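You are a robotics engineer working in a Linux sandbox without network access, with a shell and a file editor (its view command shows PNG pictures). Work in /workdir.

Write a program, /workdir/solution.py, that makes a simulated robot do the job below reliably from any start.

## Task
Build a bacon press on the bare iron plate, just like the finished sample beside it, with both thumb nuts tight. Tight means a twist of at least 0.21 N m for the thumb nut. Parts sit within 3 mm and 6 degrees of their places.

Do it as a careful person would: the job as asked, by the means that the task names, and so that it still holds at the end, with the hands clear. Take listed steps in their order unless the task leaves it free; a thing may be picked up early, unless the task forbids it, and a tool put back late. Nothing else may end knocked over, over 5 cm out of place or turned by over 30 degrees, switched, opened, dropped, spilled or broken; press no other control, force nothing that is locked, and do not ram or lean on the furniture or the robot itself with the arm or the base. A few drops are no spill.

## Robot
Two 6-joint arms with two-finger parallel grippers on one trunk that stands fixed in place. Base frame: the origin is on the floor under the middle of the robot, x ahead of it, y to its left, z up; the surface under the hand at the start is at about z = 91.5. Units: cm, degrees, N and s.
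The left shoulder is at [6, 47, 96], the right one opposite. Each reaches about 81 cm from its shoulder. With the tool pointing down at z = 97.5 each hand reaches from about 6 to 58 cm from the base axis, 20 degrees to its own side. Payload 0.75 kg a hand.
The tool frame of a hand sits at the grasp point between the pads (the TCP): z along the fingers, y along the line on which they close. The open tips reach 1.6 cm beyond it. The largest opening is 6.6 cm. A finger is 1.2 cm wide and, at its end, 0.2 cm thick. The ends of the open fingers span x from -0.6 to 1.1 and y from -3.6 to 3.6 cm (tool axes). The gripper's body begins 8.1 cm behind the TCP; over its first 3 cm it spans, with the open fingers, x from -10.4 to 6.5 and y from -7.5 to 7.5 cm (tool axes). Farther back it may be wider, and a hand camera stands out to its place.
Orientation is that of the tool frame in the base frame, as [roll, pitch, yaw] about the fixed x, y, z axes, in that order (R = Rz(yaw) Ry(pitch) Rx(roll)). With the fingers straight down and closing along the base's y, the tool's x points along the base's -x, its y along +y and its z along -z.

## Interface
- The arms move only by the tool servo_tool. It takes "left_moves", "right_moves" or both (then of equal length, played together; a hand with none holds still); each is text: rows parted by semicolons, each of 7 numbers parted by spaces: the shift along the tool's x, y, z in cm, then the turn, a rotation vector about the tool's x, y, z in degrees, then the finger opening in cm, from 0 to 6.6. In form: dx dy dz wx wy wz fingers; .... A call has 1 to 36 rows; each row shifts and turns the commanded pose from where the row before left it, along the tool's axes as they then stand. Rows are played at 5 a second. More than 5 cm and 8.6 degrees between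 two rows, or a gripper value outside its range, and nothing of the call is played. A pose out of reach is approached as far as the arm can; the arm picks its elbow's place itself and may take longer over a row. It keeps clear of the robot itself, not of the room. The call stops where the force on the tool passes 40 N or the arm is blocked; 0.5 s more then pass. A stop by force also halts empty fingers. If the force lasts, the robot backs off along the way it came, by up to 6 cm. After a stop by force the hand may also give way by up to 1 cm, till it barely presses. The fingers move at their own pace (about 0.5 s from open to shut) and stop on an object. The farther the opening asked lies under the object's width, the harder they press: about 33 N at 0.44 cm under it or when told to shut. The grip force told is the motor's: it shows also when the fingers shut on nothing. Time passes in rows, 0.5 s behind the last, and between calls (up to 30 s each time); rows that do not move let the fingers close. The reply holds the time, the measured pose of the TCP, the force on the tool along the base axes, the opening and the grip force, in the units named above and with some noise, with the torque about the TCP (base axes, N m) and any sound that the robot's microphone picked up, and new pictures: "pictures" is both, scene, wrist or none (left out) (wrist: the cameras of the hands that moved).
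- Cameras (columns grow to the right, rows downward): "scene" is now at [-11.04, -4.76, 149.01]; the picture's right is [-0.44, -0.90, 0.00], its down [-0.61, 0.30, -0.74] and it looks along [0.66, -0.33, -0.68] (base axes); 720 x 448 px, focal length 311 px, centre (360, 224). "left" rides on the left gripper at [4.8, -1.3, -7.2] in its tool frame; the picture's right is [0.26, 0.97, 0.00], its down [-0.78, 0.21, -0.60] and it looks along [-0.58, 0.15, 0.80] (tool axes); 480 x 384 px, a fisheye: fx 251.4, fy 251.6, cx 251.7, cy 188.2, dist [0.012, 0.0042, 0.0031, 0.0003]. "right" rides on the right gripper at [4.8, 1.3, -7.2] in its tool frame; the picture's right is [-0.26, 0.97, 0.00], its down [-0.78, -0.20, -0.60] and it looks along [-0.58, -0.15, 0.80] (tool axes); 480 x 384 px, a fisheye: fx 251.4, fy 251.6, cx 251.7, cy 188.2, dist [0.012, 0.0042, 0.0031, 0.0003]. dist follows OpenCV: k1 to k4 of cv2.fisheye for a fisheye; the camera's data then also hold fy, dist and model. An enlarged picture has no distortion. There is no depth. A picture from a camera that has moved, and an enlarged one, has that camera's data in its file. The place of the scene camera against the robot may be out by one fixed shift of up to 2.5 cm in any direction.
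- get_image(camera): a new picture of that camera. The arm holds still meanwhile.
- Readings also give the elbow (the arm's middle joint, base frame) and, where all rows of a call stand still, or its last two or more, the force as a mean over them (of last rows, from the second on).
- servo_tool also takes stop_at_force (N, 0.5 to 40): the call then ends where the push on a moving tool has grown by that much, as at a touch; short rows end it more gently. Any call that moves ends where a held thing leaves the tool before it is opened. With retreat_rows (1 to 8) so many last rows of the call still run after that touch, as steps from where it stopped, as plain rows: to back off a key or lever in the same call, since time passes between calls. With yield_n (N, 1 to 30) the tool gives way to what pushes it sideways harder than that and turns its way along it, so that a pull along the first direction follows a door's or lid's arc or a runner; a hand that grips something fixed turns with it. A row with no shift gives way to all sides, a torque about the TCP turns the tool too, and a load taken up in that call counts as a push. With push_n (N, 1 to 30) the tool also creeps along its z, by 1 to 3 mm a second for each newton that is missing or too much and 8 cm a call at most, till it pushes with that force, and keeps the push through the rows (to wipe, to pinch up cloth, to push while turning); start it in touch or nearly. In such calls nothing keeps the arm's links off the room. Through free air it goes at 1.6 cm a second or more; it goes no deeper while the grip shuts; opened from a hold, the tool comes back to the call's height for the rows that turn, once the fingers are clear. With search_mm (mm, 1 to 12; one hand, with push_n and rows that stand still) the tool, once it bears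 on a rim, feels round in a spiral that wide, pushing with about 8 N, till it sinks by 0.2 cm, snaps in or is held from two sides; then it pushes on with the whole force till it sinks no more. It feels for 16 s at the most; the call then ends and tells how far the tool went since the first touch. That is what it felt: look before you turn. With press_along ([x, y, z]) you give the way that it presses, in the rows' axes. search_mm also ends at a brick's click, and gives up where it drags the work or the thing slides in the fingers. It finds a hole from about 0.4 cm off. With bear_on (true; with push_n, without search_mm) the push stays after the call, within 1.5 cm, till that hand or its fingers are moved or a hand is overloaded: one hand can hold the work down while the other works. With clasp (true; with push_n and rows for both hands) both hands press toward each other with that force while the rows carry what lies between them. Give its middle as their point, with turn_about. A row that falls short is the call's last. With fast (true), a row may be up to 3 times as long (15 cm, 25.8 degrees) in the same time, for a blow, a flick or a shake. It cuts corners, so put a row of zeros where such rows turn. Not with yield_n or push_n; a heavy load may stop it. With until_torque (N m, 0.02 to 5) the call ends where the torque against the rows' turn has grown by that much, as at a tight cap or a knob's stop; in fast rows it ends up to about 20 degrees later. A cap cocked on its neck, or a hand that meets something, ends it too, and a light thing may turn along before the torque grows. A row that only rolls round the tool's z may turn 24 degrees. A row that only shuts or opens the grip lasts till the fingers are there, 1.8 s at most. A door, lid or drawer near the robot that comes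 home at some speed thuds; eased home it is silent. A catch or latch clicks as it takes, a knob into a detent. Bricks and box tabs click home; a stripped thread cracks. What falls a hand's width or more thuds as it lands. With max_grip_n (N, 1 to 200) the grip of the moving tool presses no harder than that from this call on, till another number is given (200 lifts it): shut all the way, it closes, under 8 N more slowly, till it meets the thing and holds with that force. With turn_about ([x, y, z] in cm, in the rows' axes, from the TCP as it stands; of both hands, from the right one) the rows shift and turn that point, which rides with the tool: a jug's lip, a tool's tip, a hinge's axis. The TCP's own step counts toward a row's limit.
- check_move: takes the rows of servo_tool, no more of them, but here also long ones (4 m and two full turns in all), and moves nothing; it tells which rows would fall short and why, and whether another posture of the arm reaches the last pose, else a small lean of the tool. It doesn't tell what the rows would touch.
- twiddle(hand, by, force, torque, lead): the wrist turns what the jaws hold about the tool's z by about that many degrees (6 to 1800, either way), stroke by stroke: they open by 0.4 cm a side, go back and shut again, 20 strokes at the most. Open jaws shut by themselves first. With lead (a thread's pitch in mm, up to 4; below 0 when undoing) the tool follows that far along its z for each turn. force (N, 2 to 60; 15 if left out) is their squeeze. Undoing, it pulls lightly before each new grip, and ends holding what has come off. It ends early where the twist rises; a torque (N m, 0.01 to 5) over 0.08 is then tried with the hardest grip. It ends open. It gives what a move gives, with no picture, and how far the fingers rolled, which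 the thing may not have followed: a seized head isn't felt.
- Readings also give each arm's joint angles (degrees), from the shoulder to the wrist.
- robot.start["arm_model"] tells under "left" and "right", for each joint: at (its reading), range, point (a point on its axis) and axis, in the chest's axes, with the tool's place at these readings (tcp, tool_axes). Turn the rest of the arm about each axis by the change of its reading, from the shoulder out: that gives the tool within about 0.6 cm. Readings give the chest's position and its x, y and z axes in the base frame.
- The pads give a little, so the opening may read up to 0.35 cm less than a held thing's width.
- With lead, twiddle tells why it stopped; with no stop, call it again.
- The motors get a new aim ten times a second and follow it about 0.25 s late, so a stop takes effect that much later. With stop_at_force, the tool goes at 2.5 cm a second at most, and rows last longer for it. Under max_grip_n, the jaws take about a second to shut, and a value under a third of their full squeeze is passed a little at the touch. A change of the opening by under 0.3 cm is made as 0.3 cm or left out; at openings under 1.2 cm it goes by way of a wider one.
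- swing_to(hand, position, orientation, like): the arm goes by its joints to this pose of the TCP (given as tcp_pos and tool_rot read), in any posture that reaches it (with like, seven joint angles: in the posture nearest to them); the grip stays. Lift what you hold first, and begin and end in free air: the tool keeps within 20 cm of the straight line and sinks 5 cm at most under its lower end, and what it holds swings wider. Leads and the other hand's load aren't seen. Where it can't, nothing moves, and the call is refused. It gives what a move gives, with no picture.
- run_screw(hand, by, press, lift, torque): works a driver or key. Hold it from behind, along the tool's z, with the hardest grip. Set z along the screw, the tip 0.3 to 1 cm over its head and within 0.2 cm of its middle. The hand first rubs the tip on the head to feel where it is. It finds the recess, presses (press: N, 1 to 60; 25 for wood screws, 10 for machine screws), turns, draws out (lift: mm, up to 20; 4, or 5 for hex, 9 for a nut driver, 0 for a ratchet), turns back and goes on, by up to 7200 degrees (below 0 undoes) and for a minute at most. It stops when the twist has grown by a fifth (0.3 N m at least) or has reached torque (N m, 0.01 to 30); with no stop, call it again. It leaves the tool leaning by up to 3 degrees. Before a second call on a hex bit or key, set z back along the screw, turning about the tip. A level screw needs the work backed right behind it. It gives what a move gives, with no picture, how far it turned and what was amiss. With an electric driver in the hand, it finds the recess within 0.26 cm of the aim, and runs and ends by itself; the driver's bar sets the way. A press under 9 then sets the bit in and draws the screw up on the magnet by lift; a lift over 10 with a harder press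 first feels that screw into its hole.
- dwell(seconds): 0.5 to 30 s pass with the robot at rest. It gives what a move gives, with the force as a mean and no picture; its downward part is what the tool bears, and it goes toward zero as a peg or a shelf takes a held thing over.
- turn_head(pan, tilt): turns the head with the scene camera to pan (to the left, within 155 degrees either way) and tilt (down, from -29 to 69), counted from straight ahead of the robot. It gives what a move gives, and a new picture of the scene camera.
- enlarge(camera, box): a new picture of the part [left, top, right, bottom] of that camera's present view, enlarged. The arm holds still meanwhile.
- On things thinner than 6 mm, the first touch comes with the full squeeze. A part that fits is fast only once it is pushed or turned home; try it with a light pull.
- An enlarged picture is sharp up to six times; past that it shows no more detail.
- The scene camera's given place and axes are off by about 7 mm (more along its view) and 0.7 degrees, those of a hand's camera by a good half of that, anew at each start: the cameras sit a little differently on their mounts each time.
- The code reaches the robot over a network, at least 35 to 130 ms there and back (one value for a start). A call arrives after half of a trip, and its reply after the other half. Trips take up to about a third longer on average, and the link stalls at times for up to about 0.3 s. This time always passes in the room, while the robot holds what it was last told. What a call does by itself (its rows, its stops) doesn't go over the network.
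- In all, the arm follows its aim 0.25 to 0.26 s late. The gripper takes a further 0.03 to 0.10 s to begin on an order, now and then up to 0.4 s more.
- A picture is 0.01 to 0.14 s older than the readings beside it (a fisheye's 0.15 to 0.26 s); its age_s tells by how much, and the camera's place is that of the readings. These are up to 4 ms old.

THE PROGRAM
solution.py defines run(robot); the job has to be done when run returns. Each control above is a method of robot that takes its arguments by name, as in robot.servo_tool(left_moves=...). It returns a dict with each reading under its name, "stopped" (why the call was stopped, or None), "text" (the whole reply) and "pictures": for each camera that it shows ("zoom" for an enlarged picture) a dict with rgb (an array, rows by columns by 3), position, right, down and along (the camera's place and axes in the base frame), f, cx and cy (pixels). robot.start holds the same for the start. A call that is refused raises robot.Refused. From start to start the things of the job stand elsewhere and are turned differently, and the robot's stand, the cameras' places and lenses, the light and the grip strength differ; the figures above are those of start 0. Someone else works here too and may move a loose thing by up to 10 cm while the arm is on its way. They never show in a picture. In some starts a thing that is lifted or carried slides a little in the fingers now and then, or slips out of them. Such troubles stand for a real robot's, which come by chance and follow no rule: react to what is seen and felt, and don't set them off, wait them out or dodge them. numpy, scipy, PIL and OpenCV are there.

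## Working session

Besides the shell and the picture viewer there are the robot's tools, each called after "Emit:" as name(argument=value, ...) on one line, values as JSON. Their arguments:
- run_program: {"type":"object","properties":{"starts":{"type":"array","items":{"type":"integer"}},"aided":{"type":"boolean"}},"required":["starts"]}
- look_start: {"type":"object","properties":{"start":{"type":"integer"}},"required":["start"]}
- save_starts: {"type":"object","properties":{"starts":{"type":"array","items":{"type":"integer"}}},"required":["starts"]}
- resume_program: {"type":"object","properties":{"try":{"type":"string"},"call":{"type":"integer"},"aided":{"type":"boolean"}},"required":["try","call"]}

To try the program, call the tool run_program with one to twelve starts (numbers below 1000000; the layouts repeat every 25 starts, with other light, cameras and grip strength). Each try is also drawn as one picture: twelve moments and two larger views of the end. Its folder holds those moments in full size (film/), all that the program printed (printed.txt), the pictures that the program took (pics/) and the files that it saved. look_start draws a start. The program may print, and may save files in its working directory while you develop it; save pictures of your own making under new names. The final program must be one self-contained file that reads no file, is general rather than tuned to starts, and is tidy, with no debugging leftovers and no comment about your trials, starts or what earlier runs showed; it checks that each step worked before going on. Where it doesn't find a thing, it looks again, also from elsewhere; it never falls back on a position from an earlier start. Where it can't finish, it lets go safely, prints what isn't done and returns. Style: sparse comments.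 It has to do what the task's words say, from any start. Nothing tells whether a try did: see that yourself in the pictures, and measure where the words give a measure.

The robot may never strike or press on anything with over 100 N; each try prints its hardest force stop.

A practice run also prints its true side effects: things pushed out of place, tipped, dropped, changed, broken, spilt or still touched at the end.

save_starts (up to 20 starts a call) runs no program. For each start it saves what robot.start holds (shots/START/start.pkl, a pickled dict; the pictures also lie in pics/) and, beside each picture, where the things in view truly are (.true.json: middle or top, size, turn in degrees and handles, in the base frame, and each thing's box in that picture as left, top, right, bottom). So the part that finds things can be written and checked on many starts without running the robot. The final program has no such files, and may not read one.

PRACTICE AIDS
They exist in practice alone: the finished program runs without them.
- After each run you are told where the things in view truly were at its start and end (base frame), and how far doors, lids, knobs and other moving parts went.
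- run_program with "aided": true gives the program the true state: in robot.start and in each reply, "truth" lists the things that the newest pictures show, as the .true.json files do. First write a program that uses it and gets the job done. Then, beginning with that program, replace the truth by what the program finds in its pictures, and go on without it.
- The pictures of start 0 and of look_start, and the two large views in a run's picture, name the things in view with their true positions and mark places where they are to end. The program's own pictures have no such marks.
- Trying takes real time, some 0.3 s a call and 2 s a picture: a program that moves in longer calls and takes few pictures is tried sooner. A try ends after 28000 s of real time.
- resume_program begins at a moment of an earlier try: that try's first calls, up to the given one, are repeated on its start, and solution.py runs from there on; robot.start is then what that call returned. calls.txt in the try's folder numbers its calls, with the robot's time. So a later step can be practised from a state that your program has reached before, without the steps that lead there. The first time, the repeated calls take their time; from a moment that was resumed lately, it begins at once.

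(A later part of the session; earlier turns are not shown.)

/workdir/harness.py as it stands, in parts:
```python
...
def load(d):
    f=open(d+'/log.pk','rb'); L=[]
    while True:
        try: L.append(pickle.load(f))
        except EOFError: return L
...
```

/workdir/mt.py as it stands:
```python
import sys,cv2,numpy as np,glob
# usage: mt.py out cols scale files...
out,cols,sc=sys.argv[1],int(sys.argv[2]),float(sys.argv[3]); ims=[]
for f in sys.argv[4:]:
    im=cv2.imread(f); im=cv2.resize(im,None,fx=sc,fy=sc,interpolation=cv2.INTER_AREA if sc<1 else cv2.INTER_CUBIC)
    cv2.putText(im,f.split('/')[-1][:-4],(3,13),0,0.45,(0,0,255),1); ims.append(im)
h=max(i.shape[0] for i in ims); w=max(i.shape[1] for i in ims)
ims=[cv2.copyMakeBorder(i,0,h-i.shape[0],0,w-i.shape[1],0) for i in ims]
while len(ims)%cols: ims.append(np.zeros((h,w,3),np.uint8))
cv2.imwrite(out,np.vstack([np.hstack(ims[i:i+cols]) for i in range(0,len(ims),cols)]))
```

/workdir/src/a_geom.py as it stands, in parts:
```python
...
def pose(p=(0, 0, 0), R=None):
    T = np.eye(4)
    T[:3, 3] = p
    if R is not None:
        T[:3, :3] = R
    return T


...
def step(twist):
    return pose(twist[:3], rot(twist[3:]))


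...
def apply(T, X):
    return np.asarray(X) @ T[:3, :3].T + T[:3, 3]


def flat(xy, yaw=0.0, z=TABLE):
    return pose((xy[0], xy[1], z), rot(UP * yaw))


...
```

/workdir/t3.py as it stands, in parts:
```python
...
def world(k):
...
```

View /workdir/pics/m.png

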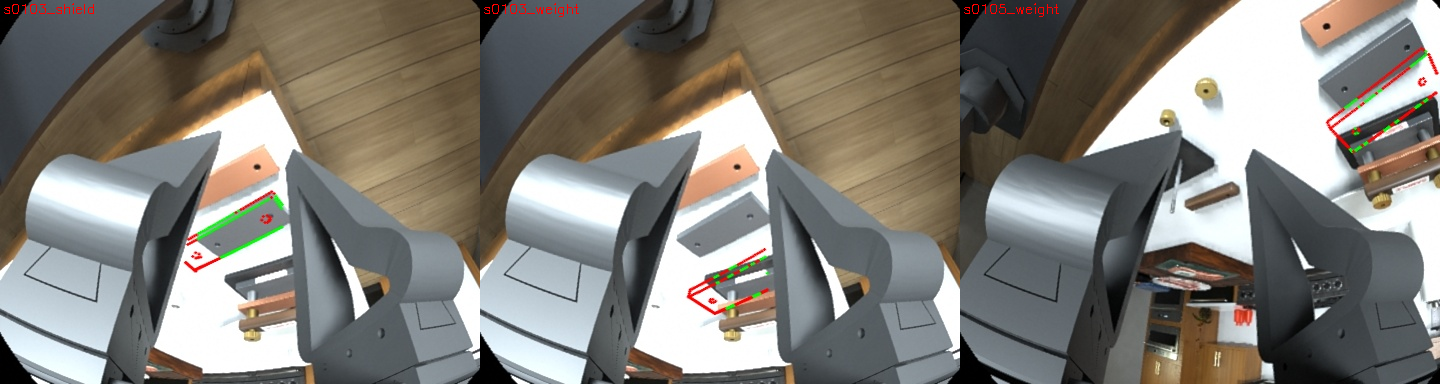

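```bash
cd /workdir && sed -n '/plan_relay weight/,/PRINT/p' runs/030_start11/dev.txt | cut -c1-200 | grep -v "see \|offsets" | tail -24; echo; sed -n 1,200p runs/030_start15/dev.txt | sed -n '/take weight/,/PRINT/p' | cut -c1-200 | grep -v "see " | head -20; python3 mt.py pics/m.png 2 0.7 $(ls runs/030_start11/o*.jpg | head -1) runs/030_start15/s0176_weight.jpg
```

```text
  57  87.1  go l 12 [ 26.68  21.31 108.23] miss [-0.11  0.12 -0.27] [-0.3 -0.1  0.7  0.5 -0.2 -0.3] F [ 2. -1.  6.] w 3.0
  58  87.1  fingers 0.76 [ 0.63 -0.36 -0.36] [ 0.04 -0.07  0.1 ]
  60  90.5  go l 10 [ 29.77   0.46 108.24] miss [ 0.09  0.09 -0.26] [-0.   0.2  0.2  0.5  0.1  0.1] F [-7. 16. -7.] w 3.0
  62  95.0  go l 16 [ 23.11   7.69 108.44] miss [-0.11  0.05 -0.06] [-0.1 -0.2  0.4  0.1 -0.1  0. ] F [  8. -16.   5.] w 3.0
  64 100.8  go l 23 [ 41.76  22.32 108.58] miss [ 0.25 -0.32  0.08] [-0.1  0.4 -0.8 -0.2 -0.2 -0.2] F [-2.  1.  1.] w 3.0
  66 106.0 go l 20 [ 30.    47.09 119.16] miss [-0.    0.1   0.16] [ 0.4 -0.1 -0.2 -0.1 -0.   0. ] F [10. -1.  8.] w 3.0
  70 106.0 survey 0.7s real 210 plate[ 40.6 -21.1] sample[57.5  7.3] weight[44.2 10. ] spacer[ 60.  -12.9] spacer[ 57.  -44.2] shield[35.7 10.9] ferrule[ 39.2 -42.9] ferrule[ 58.3 -35.4] grip[ 51.7 -3
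  70 106.0 plan_mount weight[44.2 10. ] -> None 0.0s
  70 106.0 plan_relay weight[44.2 10. ] -> (19.66,(2.85,left,-1.54,0.52,0.00),T[38.  -4.  91.5],(5.31,left,-0.00,0.52,-0.00)) 2.3s
  70 106.0 take weight[44.2 10. ] (2.85,left,-1.54,0.52,0.00)
  71 115.0  go l 22 [44.24 12.02 96.71] miss [0.14 0.03 0.18] [ 0.2  0.  -0.3 -0.1  0.2  0.5] F [ 2. -1.  5.] w 6.6
  73 116.5  go l 2 [43.95 10.89 94.48] miss [0.09 0.1  0.11] [ 0.   0.  -0.4  0.5  0.4 -0.6] F [3. 1. 5.] w 6.6
  75 118.1  go l 3 [43.89 10.39 93.57] miss [ 0.07  0.03 -0.02] [-0.   0.1 -0.2  0.4  0.1 -0.5] F [0. 2. 5.] w 6.6
  76 119.6  grip 0.0 w 5.19 21.6 moved [ 0.01 -0.03 -0.02]
  77 121.0  go l 3 [44.1 10.4 96.1] miss [ 0.2   0.04 -0.44] [-0.1  0.8 -0.7  0.9  0.4  0.1] F [  2.   0. -14.] w 5.19
  78 121.0 put_down T[38.  -4.  91.5] (5.31,left,-0.00,0.52,-0.00) False
  80 134.4  go l 30 [25.61 -2.16 95.34] miss [-0.25  0.1  -1.16] [-0.   0.6  1.  -0.5 -0.7  0.2] F [-2. 12. -5.] w 5.18
  82 135.7  go l 1 [25.82 -2.22 94.6 ] miss [ 0.02  0.08 -0.28] [ 0.2  0.2 -0.  -0.6  0.1  0.1] F [-1.  6. -2.] w 5.18
  83 136.9  go l 2 [25.78 -2.37 94.38] miss [-0.01 -0.08  0.15] [-0.1 -0.1 -0.1  0.1 -0.  -0.2] F [-0. -2.  2.] w 5.18
  83 136.9  let_go left T[38.  -4.  91.5] [0.4  0.4  0.   0.   0.   0.05]
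  84 138.9   STOPPED stopped in row 5 (left hand): the held thing left the tool; the commanded pose is now the measured one
  84 138.9   SOUND heard thud
  84 138.9   go l 24 [27.99 -2.68 94.56] miss [-9.66  1.47  0.18] [ -9.3 -12.   21.2   2.   -3.7 -12.7] F [ 1. -1.  0.] w 0.0
  84 138.9 PRINT Setback: the left arm stopped (stopped in row 5 (left hand): the held thing left the tool; the commanded pose is now the measured one).

  34  49.3 take weight[45.1  8.1] (9.74,right,1.54,0.79,-0.00)
  35  57.7  go r 23 [44.85  5.28 95.79] miss [-0.19  0.16 -0.13] [ 0.3  0.2 -0.4 -0.6  0.2  0.6] F [4. 3. 5.] w 6.59
  37  59.1  go r 2 [45.14  6.73 93.92] miss [ 0.05 -0.18 -0.23] [-0.1 -0.   0.3 -0.3  0.   0. ] F [-16. -17.  -1.] w 6.59
  39  60.5  go r 2 [45.07  7.57 93.48] miss [-0.02  0.04 -0.04] [ 0.1  0.2 -0.4 -0.4  0.3  0.4] F [-16. -18.  -0.] w 6.59
  40  62.0  grip 0.0 w 5.18 25.9 moved [0.09 0.07 0.02]
  41  68.0  go r 26 [44.28 -4.64 93.49] miss [-0.44  0.46 -0.01] [ 0.8 -0.  -0.  -0.4 -0.3  0.2] F [15. 13. -5.] w 5.18
  42  69.5  go r 4 [44.52 -5.05 96.24] miss [ 0.24 -0.41 -0.25] [-0.3 -0.1  0.4 -0.6 -0.3 -0.3] F [ -0.   1. -16.] w 5.18
  43  69.5 put_down T[ 44.  -48.   91.5] (4.04,right,-0.39,0.79,0.00) False
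  44  75.9  STOPPED stopped in row 25 (right hand): the held thing left the tool; the commanded pose is now the measured one
  44  75.9  go r 34 [ 47.89 -20.32 110.03] miss [ 4.25 27.55 13.53] [ 17.8  17.7 -51.7  66.2  32.3 -96.2] F [3. 2. 3.] w 0.0
  44  75.9 PRINT Setback: the right arm stopped (stopped in row 25 (right hand): the held thing left the tool; the commanded pose is now the measured one).
```

View /workdir/pics/m.png

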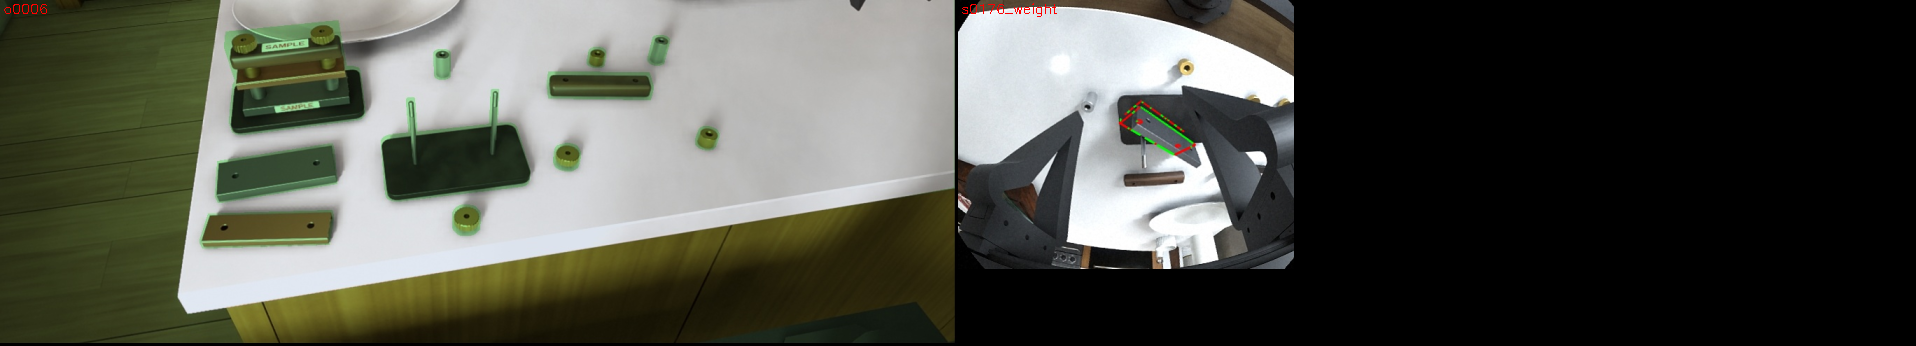

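```bash
cd /workdir && sed -n '/IDENT weight/,$p' runs/030_start12/dev.txt | cut -c1-250 | grep -v "offsets\|survey" | head -22; echo; grep -B12 -m1 "passed its limit" runs/030_start9/dev.txt | cut -c1-250;  python3 mt.py pics/m.png 3 0.8 runs/030_start12/s0237_weight.jpg runs/030_start6/s0164_weight.jpg runs/030_start14/s0184_weight.jpg
```

```text
 237 384.5  IDENT weight {'weight': '0.73/1.00'} true [ 37.  -22.   93.3] err [ 1.2  -0.31  0.14] yaw -1.4 tilt 0/0.5
 238 388.1 go r 10 [ 29.91 -47.31 118.88] miss [-0.08 -0.3  -0.13] [-0.9 -0.1  0.4  0.2 -0.1 -0.7] F [-2.  1. -9.] w 6.6
 242 388.1 plan_mount weight[ 38.2 -22.3] -> (4.79,weight[ 38.2 -22.3],(2.48,right,2.33,0.00,-0.00),(2.31,right,1.96,0.00,-0.00)) 0.1s
 242 388.1 take weight[ 38.2 -22.3] (2.48,right,2.33,0.00,-0.00)
 243 395.6  go r 25 [ 37.75 -21.67  98.13] miss [-0.18  0.35  0.05] [ 0.7  0.1 -0.2 -0.4  0.1  0.7] F [1. 2. 5.] w 6.6
 244 395.6  see weight OK 0.73 0.75 sd [0.23 0.25 0.28] d [-0.08 -0.05 -0.02] [ 0.4 -0.4  0.4] true [ 37.  -22.   93.3] err [ 1.26 -0.31  0.12] yaw -1.0 tilt 0/0.4
 245 397.1  go r 2 [ 38.03 -21.43  97.09] miss [0.01 0.61 1.53] [ 0.8 -1.3 -1.1 -0.4  0.5  0.6] F [-0.  1. 24.] w 6.42
 246 397.1  see weight OK 0.74 0.73 sd [0.08 0.06 0.12] d [ 0.   -0.04  0.01] [0.2 0.  0. ] true [ 37.1 -22.   93.3] err [ 1.18 -0.3   0.12] yaw 0.0 tilt 0/0.7
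 247 399.3  STOPPED stopped in row 8 (right hand): the force on the tool passed its limit at 44 N (the readings are from after the stop); the commanded pose is now the measured one
 247 399.3  go r 7 [ 38.02 -21.39  97.01] miss [-0.02  0.65  2.34] [ 0.6 -2.4 -1.2  0.3  0.7 -0.3] F [-5. -3.  1.] w 6.51
 247 399.3 PRINT Setback: the right arm stopped (stopped in row 8 (right hand): the force on the tool passed its limit at 44 N (the readings are from after the stop); the commanded pose is now the measured one).
 247 399.3 recover
 248 401.5  go r 7 [ 38.22 -21.24 106.06] miss [ 0.2   0.15 -0.64] [ 0.1  1.1 -0.3 -0.2  0.2  0.4] F [-8. -6. -4.] w 6.6
 249 406.9 go r 23 [ 30.29 -47.22 118.7 ] miss [ 0.3  -0.21 -0.31] [-0.6  0.4  0.3  0.1 -0.5 -0. ] F [ 9. -0.  8.] w 6.6
 253 406.9 examine weight[ 38.3 -22.3]
 254 411.2  go r 10 [ 27.87 -30.1  108.41] miss [-0.08  0.1  -0.09] [ 0.7  0.1  0.1 -0.7 -0.1  0.2] F [ 2. -1.  6.] w 6.6
 255 411.2  see plate OK 0.64 0.82 sd [0.41 0.4  0.3 ] d [ 0.09 -0.03  0.  ] [0.1 0.1 0.5] true [ 42.2 -22.1  96.9] err [ 1.19 -0.32  0.05] yaw 0.0 tilt 0/0.0
 255 411.2  see grip OK 0.90 0.84 sd [0.35 0.4  0.18] d [-0.04  0.01 -0.04] [ 0.1 -0.  -0.3] true [ 45.1 -49.5  92.5] err [ 1.01 -0.53 -0.  ] yaw -0.4 tilt 0/0.0
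 255 411.2  see spacer OK 0.55 1.00 sd [0.35 0.33 0.14] d [ 0.08 -0.08 -0.  ] [-0. -0. -0.] true [ 41.  -43.6  93.2] err [ 1.04 -0.4  -0.  ] tilt 0/0.0
 256 411.2  see weight OK 0.75 1.00 sd [0.79 0.79 0.4 ] d [-0.  0.  0.] [ 0. -0. -0.] true [ 37.2 -21.9  93.3] err [ 1.13 -0.28  0.1 ] yaw -1.4 tilt 0/0.7
 256 411.2  IDENT weight {'weight': '0.75/1.00'} true [ 37.2 -21.9  93.3] err [ 1.13 -0.28  0.1 ] yaw -1.4 tilt 0/0.7
 257 415.1 go r 11 [ 29.91 -47.25 118.9 ] miss [-0.08 -0.24 -0.11] [-0.7 -0.2  0.4  0.2 -0.1 -0.4] F [-1.  2. -9.] w 6.6

 223 356.0  IDENT weight {'weight': '0.58/0.81'} true [ 46.5 -25.9  93.3] err [ 0.9  -0.53  0.22] yaw 1.8 tilt 180/10.8
 224 359.9 go r 10 [ 29.85 -47.22 118.94] miss [-0.15 -0.23 -0.06] [-0.9 -0.1  0.3  0.4  0.2 -0.6] F [ 2.  2. -7.] w 6.6
 228 359.9 survey 0.7s real 685 plate[ 43.3 -23.4] sample[62.9 12.5] spacer[ 50.3 -36.3] spacer[ 60.5 -13. ] shield[41.5 14.3] ferrule[ 42.3 -40.6] ferrule[ 48.2 -44.2] grip[ 54.4 -50.1] nut[ 41.9 -48. ] nut[38.9  1.6]
 228 359.9   offsets [-0.93  0.01 -0.74  1.24 -0.24  1.37] [ 0.07 -0.08 -0.29  0.09  0.24  2.82] scene [-0.07  2.07  1.31] plate true [ 42.7 -23.1  96.9] err [ 0.62 -0.28  0.05] yaw 0.3 tilt 0/0.0
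 228 359.9 plan_mount weight[ 47.3 -26.4] -> (6.95,weight[ 47.3 -26.4],(4.20,right,-1.59,-0.26,0.00),(2.75,right,1.44,-0.26,-0.00)) 0.1s
 228 359.9 take weight[ 47.3 -26.4] (4.20,right,-1.59,-0.26,0.00)
 229 366.6  go r 21 [ 47.91 -27.59  98.39] miss [-0.27  0.57  0.48] [ 0.8 -0.6 -0.  -0.  -0.   0.3] F [14.  3.  3.] w 6.6
 230 366.6  see weight OK 0.56 0.99 sd [0.23 0.29 0.29] d [ 0.17  0.37 -0.08] [ 0.5  1.8 -1.9] true [ 46.5 -25.9  93.3] err [ 0.68 -0.46  0.35] yaw 0.3 tilt 180/11.0
 231 367.9  go r 1 [ 47.82 -27.66  98.04] miss [-0.14  0.3  -0.04] [ 0.4 -0.1  0.2 -0.  -0.3 -0.1] F [-14.  -5.  -2.] w 6.6
 232 367.9  see weight OK 0.62 0.93 sd [0.07 0.07 0.14] d [-0.01  0.01 -0.04] [-0.2  0.1 -0.1] true [ 46.5 -25.9  93.3] err [ 0.66 -0.46  0.34] yaw 0.2 tilt 180/10.8
 233 369.3  go r 2 [ 47.81 -27.4   96.65] miss [ 0.31 -0.14  0.94] [-0.3 -0.7 -0.8  0.   0.3  0. ] F [15. -1. 24.] w 6.6
 234 369.3  see weight OK 0.57 0.91 sd [0.06 0.06 0.11] d [ 0.01 -0.02 -0.02] [-0.2  0.1 -0. ] true [ 46.5 -25.9  93.3] err [ 0.66 -0.45  0.32] yaw 0.2 tilt 180/10.7
 235 371.4  STOPPED stopped in row 6 (right hand): the force on the tool passed its limit at 40 N (the readings are from after the stop); the commanded pose is now the measured one
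```

View /workdir/pics/m.png

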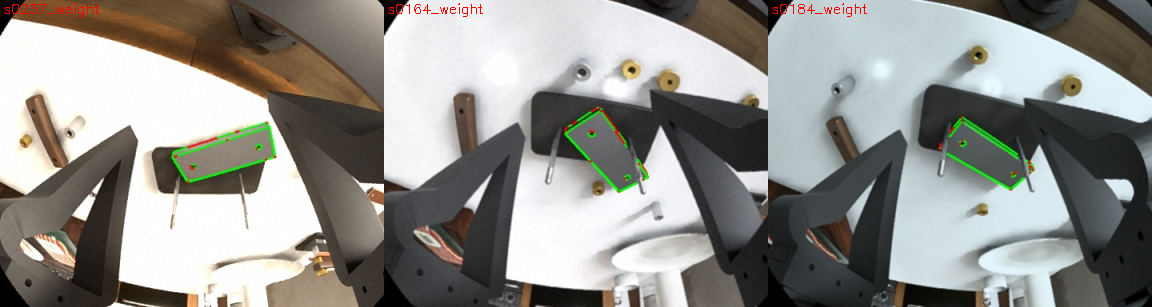

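```bash
cd /workdir && cat t3.py | head -40; cat > t28.py <<'E'
# where are parts while they are carried?
from t3 import *
import collections
tot=collections.Counter()
for d in sys.argv[1:]:
    k=int(d.split('start')[1])%25; edge=world(k).overview.edge; L=load(d); prev=L[0][3]; pl=None; c=collections.Counter(); minx={}
    for n,name,kw,r in L[1:]:
        for u in r.get('truth',[]):
            if 'plate' in u['name']: pl=u
        for s in ('left','right'):
            if name=='servo_tool' and s+'_moves' in kw and prev[s+'_grasp_force']>10 and prev[s+'_gripper_width']>1.5:
                w='weight' if prev[s+'_gripper_width']>4.8 else 'other'
                T=pose(prev[s+'_tcp_pos'],Rotation.from_euler('xyz',prev[s+'_tool_rot'],degrees=True).as_matrix())
                for row in kw[s+'_moves'].split(';'):
                    v=np.array(row.split(),float); T=T@step(np.r_[v[:3],v[3:6]*DEG]); p=apply(T,[0.35,0,1.1]); z=p[2]-TABLE
                    if v[6]>0 or z<1.5: continue
                    a=apply(inv(flat(pl['centre'],pl['yaw']*DEG)),p); near=abs(a[0])<12 and abs(a[1])<9
                    kind='off' if p[0]<edge+1 else 'edge' if p[0]<edge+4 else ('studs' if abs(a[1])<0.8 and abs(a[0])<5.5 else 'plate') if near and z>6 else 'high' if z>8 else 'low'
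                    c[w,kind]+=1; minx[w]=min(minx.get(w,99),p[0]-edge)
        if 'left_tcp_pos' in r: prev=r
    print(d[5:],'edge %.1f'%edge,{w:round(v,1) for w,v in minx.items()},{w[0]+':'+k:v for (w,k),v in sorted(c.items()) if k in('off','edge')}); tot+=c
print(sorted(tot.items()))
E
python3 t28.py runs/028_* runs/029_start{52,56,53,58,55,32,48,3,43,45,38} 2>&1 | sed 's/np.float64//g'
```

```text
# offline planner test on true layouts
from harness import *
import json
S.out=sys.stdout
class Fake:
    def __init__(s,k): s.start=pickle.load(open(f'shots/{k}/start.pkl','rb'))
    def turn_head(s,**k): return s.start
class OV:
    bare=None
    def on_table(s,X): return (X[...,0]>s.edge)&(X[...,1]>-70)&(X[...,1]<32)
    def at(s,im,X): return np.ones(X.shape[:-1])
def world(k):
    B=Builder(Fake(k)); tr=json.load(open(f'shots/{k}/pics/000_scene.true.json'))['things']; B.overview=OV()
    B.overview.edge=27 if min(t['centre'][0] for t in tr)<36.2 else 32
    for t in tr:
        kind='sample' if 'sample' in t['name'] else t['name'].split()[-1]
        next(x for x in B.things if x.kind==kind and not x.known).put(flat(t['centre'],t['yaw']*DEG),on_top(1,1))
    if not B.sample.known:
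        w=B.things[2].xy; B.sample.put(flat((61.5 if B.overview.edge>30 else 56.5,7.5 if w[1]<12 else 15),-90*DEG),on_top(1,1))
    return B
if __name__=='__main__':
  for k in map(int,sys.argv[1:] or range(25)):
    B=world(k); acts=[]; t0=time.time(); S.out=open('/dev/null','w')
    for a in B.arms: a.calibrated=True
    def take(part,g): g.arm.held=part; acts.append('%s:%s%d%s'%(g.arm.side[0],part.kind[:2],round(g.lean/DEG),'t'*bool(g.tilt)))
    def put_down(arm,W,yaw): arm.held.put(flat(W[:2,3],yaw),on_top(1,1)); arm.held=None; acts[-1]+='>%d,%d'%tuple(W[:2,3])
    def mount(part,x,seat,yaw): B.right.held=None; part.put(pose((x,0,seat)),IN_HAND,B.plate); B.mounted.append(part); B.tight+=[part]*(part.kind=='nut'); acts[-1]+='!'
    def pull(x,g,shift): arm,lean=g.arm,g.lean; B.plate.put(shifted(B.plate.locate(),shift),on_top(1,1)); acts.append('%s:PULL%d>%d,%d'%(arm.side[0],round(lean/DEG),*B.plate.xy))
    B.take,B.put_down,B.mount,B.pull=take,put_down,mount,pull
    try:
        while len(B.mounted)<9 and len(acts)<25: B.advance()
    except Setback as e: acts.append('SETBACK %s'%e)
    print(k,len(acts),'%.0fs'%(time.time()-t0),' '.join(acts),flush=True)
028_start49 edge 27.0 {'other': (3.4), 'weight': (5.7)} {'o:edge': 1}
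028_start50 edge 27.0 {'other': (5.3), 'weight': (10.2)} {}
028_start51 edge 27.0 {'other': (3.2), 'weight': (9.0)} {'o:edge': 2}
028_start52 edge 32.0 {'other': (6.3), 'weight': (6.6)} {}
028_start53 edge 27.0 {'other': (2.8), 'weight': (8.2)} {'o:edge': 2}
028_start54 edge 27.0 {'other': (2.9), 'weight': (8.5)} {'o:edge': 3}
028_start55 edge 27.0 {'other': (0.6), 'weight': (6.7)} {'o:edge': 11, 'o:off': 1}
028_start56 edge 27.0 {'other': (20.9), 'weight': (4.8)} {}
028_start57 edge 27.0 {'other': (2.5), 'weight': (1.7)} {'o:edge': 16, 'w:edge': 13}
028_start58 edge 32.0 {'other': (13.3), 'weight': (5.2)} {}
028_start59 edge 32.0 {'other': (3.1), 'weight': (4.5)} {'o:edge': 1}
028_start60 edge 27.0 {'other': (4.2), 'weight': (5.4)} {}
029_start52 edge 32.0 {'other': (6.9), 'weight': (-2.4)} {'w:edge': 24, 'w:off': 25}
029_start56 edge 27.0 {'other': (7.1), 'weight': (9.1)} {}
029_start53 edge 27.0 {'other': (5.0), 'weight': (1.6)} {'w:edge': 30}
029_start58 edge 32.0 {'other': (5.2), 'weight': (-0.3)} {'w:edge': 41, 'w:off': 21}
029_start55 edge 27.0 {'other': (2.7), 'weight': (6.7)} {'o:edge': 7}
029_start32 edge 27.0 {'other': (2.7), 'weight': (2.1)} {'o:edge': 9, 'w:edge': 31}
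029_start48 edge 27.0 {'other': (5.6), 'weight': (4.7)} {}
029_start3 edge 27.0 {'other': (6.0), 'weight': (7.5)} {}
029_start43 edge 32.0 {'other': (6.0), 'weight': (5.2)} {}
029_start45 edge 27.0 {'other': (5.3), 'weight': (6.0)} {}
029_start38 edge 27.0 {'other': (4.3), 'weight': (11.1)} {}
[(('other', 'edge'), 52), (('other', 'high'), 1105), (('other', 'low'), 4557), (('other', 'off'), 1), (('other', 'plate'), 2257), (('other', 'studs'), 14375), (('weight', 'edge'), 139), (('weight', 'high'), 2401), (('weight', 'low'), 2288), (('weight', 'off'), 46), (('weight', 'plate'), 1017), (('weight', 'studs'), 1969)]
```

```bash
cd /workdir && sed -n '/DROP/,/IDENT/p' runs/030_start2/dev.txt | grep -v "offsets\| go \|see " | cut -c1-260 | head -20; grep -m2 survey runs/030_start2/dev.txt | cut -c1-200;  grep -c "sample?" runs/0{28,29,30}_*/dev.txt | grep -v ":0"
```

```text
 237 378.9  DROP weight [-1.81  0.69  0.  ] 0 [([-8.2, 19.5, -90.9], 180, 39)]
 237 378.9 PRINT Setback: dropped.
 237 378.9 recover
 238 380.0  grip 1.6 w 1.59 0.0 moved [-0.01  0.02 -0.  ]
 243 383.4 survey 0.8s real 695 plate[ 44.3 -30.6] sample[62.7 17.4] weight? spacer[41.7  3. ] spacer[ 47.9 -50. ] shield[43.2 17.8] ferrule[ 54.2 -52.2] ferrule[ 41.9 -53.7] grip[ 52.  -63.7] nut[ 48.  -57.9] nut[39.  -1.3]
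 243 383.4 find_on_stud weight?
 249 393.2 scout weight?
 252 398.8  survey 0.3s real 735 weight?
 252 398.8  survey 0.2s real 735 weight?
 255 405.6  survey 0.3s real 749 weight?
 255 405.6  survey 0.2s real 749 weight?
 259 417.1  survey 0.4s real 766 weight[59.5 19.3]
 264 423.9 survey 0.9s real 779 plate[ 44.3 -30.6] sample[62.7 17.5] weight[59.5 19.3] spacer[41.7  3. ] spacer[ 48. -50.] shield[43.2 17.8] ferrule[ 54.3 -52.2] ferrule[ 42.  -53.7] grip[ 52.2 -63.7] nut[ 48.1 -57.9] nut[39.  -1.2]
 264 423.9 examine weight[59.5 19.3]
 267 428.9  IDENT weight {'weight': '0.68/0.51'} true [ 23.4 -26.9   0.6] err [38.44 44.49 93.02] yaw -8.4 tilt 180/2.5
   7  13.5 survey 2.1s real 24 plate[56.1 -0.2] sample[63.3 18.3] weight[52.  21.1] spacer[42.4  3.7] spacer[ 47.5 -17.2] shield[43.8 18.7] ferrule[ 57.3 -34.1] ferrule[ 53.  -17.7] grip[ 60.5 -19. ] 
  21  35.8 survey 0.7s real 65 plate[55.5 -0.8] sample[62.9 17.6] weight[51.6 20.4] spacer[41.8  3.2] spacer[ 46.8 -17.7] shield[43.4 18.1] ferrule[ 56.4 -34.7] ferrule[ 52.2 -18.3] grip[ 59.7 -19.7] 
runs/029_start43/dev.txt:8
```

```bash
cd /workdir && sed -n 150,275p runs/029_start58/dev.txt | grep "see weight\|take\|PRINT\|calibrate" | cut -c1-200 | head -30; grep -B8 "sticks" runs/029_start53/dev.txt | cut -c1-200
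```

```text
 122 180.8  see weight FAIL 0.46 0.75 sd [0.38 0.49 0.23] d [0. 0. 0.] [0. 0. 0.] true [47.8  8.6 92.1] err [ 0.77 -0.21 -0.  ] yaw -0.8 tilt 0/0.0
 124 187.1  see weight OK 0.63 0.31 sd [0.46 0.52 0.31] d [-1.22 -0.71  0.34] [ -1.3  -0.4 -10.1] true [47.8  8.6 92.1] err [ 1.9  -0.25 -0.  ] yaw -8.8 tilt 0/0.0
 126 192.5  see weight FAIL 0.08 0.50 sd [0.45 0.45 0.43] d [0. 0. 0.] [0. 0. 0.] true [47.8  8.6 92.1] err [ 1.9  -0.25 -0.  ] yaw -8.8 tilt 0/0.0
 131 197.4 take weight[49.2  8.5] (4.19,left,-1.42,0.79,0.00)
 133 205.8  see weight FAIL 0.14 0.85 sd [0.61 0.6  0.53] d [0. 0. 0.] [0. 0. 0.] true [47.8  8.6 92.1] err [ 1.41 -0.12 -0.  ] yaw -1.5 tilt 0/0.0
 134 205.8  see weight FAIL 0.17 0.94 sd [1.02 1.06 0.77] d [0. 0. 0.] [0. 0. 0.] true [47.8  8.6 92.1] err [ 1.41 -0.12 -0.  ] yaw -1.5 tilt 0/0.0
 134 205.8 PRINT Setback: the weight is not where it was.
 143 219.6  see weight OK 0.81 1.00 sd [0.82 0.85 0.16] d [ 0.01 -0.02  0.  ] [ 0.1 -0.1 -0.2] true [47.8  8.6 92.1] err [ 1.42 -0.04  0.  ] yaw -0.9 tilt 0/0.0
 148 224.6 take weight[49.2  8.5] (4.19,left,-1.42,0.79,0.00)
 150 233.0  see weight FAIL 0.17 0.83 sd [0.7  0.78 0.81] d [0. 0. 0.] [0. 0. 0.] true [47.8  8.6 92.1] err [ 1.41 -0.15 -0.  ] yaw -1.5 tilt 0/0.0
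 151 233.0  see weight FAIL 0.28 0.90 sd [1.08 1.17 0.98] d [0. 0. 0.] [0. 0. 0.] true [47.8  8.6 92.1] err [ 1.41 -0.15 -0.  ] yaw -1.5 tilt 0/0.0
 151 233.0 PRINT Setback: the weight is not where it was.
 160 246.5  see weight OK 0.81 1.00 sd [0.81 0.83 0.16] d [ 0.01 -0.02 -0.01] [ 0.1 -0.  -0. ] true [47.8  8.6 92.1] err [1.4  0.01 0.  ] yaw -0.8 tilt 0/0.0
 165 251.6 take weight[49.2  8.4] (4.19,left,-1.42,0.79,0.00)
 167 259.9  see weight FAIL 0.16 0.90 sd [0.8  0.92 1.02] d [0. 0. 0.] [0. 0. 0.] true [47.8  8.6 92.1] err [ 1.41 -0.15 -0.  ] yaw -1.5 tilt 0/0.0
 168 259.9  see weight FAIL 0.34 0.89 sd [1.15 1.27 1.16] d [0. 0. 0.] [0. 0. 0.] true [47.8  8.6 92.1] err [ 1.41 -0.15 -0.  ] yaw -1.5 tilt 0/0.0
 168 259.9 PRINT Setback: the weight is not where it was.
 177 274.1  see weight OK 0.80 1.00 sd [0.8  0.82 0.16] d [ 0.   -0.01 -0.01] [ 0.1 -0.   0. ] true [47.8  8.6 92.1] err [1.37 0.02 0.  ] yaw -0.8 tilt 0/0.0
 182 279.5 take weight[49.2  8.5] (4.19,left,-1.42,0.79,0.00)
 184 288.5  see weight FAIL 0.34 0.89 sd [0.88 1.05 1.19] d [0. 0. 0.] [0. 0. 0.] true [47.8  8.6 92.1] err [ 1.41 -0.15 -0.  ] yaw -1.5 tilt 0/0.0
 185 288.5  see weight FAIL 0.36 0.90 sd [1.2  1.36 1.31] d [0. 0. 0.] [0. 0. 0.] true [47.8  8.6 92.1] err [ 1.41 -0.15 -0.  ] yaw -1.5 tilt 0/0.0
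 185 288.5 PRINT Setback: the weight is not where it was.
 194 302.4  see weight OK 0.81 1.00 sd [0.8  0.82 0.16] d [-0.   -0.   -0.03] [ 0.1 -0.   0. ] true [47.8  8.6 92.1] err [1.34 0.01 0.  ] yaw -0.8 tilt 0/0.0
 199 307.4 take weight[49.2  8.5] (4.19,left,-1.42,0.79,0.00)
 201 315.9  see weight FAIL 0.36 0.88 sd [0.95 1.16 1.34] d [0. 0. 0.] [0. 0. 0.] true [47.8  8.6 92.1] err [ 1.4  -0.15 -0.  ] yaw -1.5 tilt 0/0.0
 202 315.9  see weight OK 0.83 0.51 sd [1.26 1.45 1.44] d [ 0.31  3.07 -4.8 ] [ 7.4 -2.5  2.4] true [47.8  8.6 92.1] err [ 1.04 -0.23 -0.  ] yaw 0.8 tilt 0/0.0
 204 318.2  see weight OK 0.83 0.80 sd [0.18 0.1  0.11] d [ 0.18 -0.08 -0.09] [0.6 0.7 0.3] true [47.8  8.6 92.1] err [ 0.91 -0.02 -0.  ] yaw 0.2 tilt 0/0.0
 206 319.7  see weight OK 0.84 0.78 sd [0.11 0.07 0.08] d [ 0.02 -0.04 -0.01] [0.1 0.2 0. ] true [47.8  8.6 92.1] err [ 0.93 -0.   -0.  ] yaw 0.4 tilt 0/0.0
 347 444.4    go r 2 [ 41.16 -23.75  97.06] miss [0.06 0.07 0.42] [ 0.  -0.5 -0.2 -0.  -0.   0.1] F [19. 16. -4.] w 5.17
 348 445.5    go r 2 [ 41.21 -23.8   96.62] miss [ 0.1   0.01 -0.02] [-0.1  0.  -0.1  0.1 -0.2 -0.4] F [-13.  -7.  -9.] w 5.17
 349 446.5    go r 1 [ 41.13 -23.78  96.57] miss [ 0.02  0.04 -0.07] [ 0.2  0.   0.1 -0.3 -0.2  0.1] F [ 4.  2. -2.] w 5.17
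 350 447.8    go r 3 [ 41.12 -23.79  96.15] miss [0.02 0.02 0.22] [ 0.  -0.2 -0.1 -0.   0.1 -0.1] F [10. 10. 10.] w 5.17
 351 449.4    go r 4 [ 41.16 -23.8   96.04] miss [ 0.04 -0.02  0.75] [-0.1 -0.7 -0.5  0.   0.5 -0. ] F [ 3.  6. 15.] w 5.17
 352 449.4    see weight OK 0.78 0.67 sd [0.09 0.09 0.18] d [ 0.04 -0.    0.02] [-0.3  0.2  0. ] true [ 40.7 -24.5  94.9] err [0.1  0.35 0.09] yaw -0.0 tilt 1/1.0
 352 449.4    FELT weight 2.89 seen 2.98
 352 449.4   hop weight[ 40.8 -24.1] -> False 0.3s
 352 449.4 PRINT Setback: the weight sticks on the stud.
```

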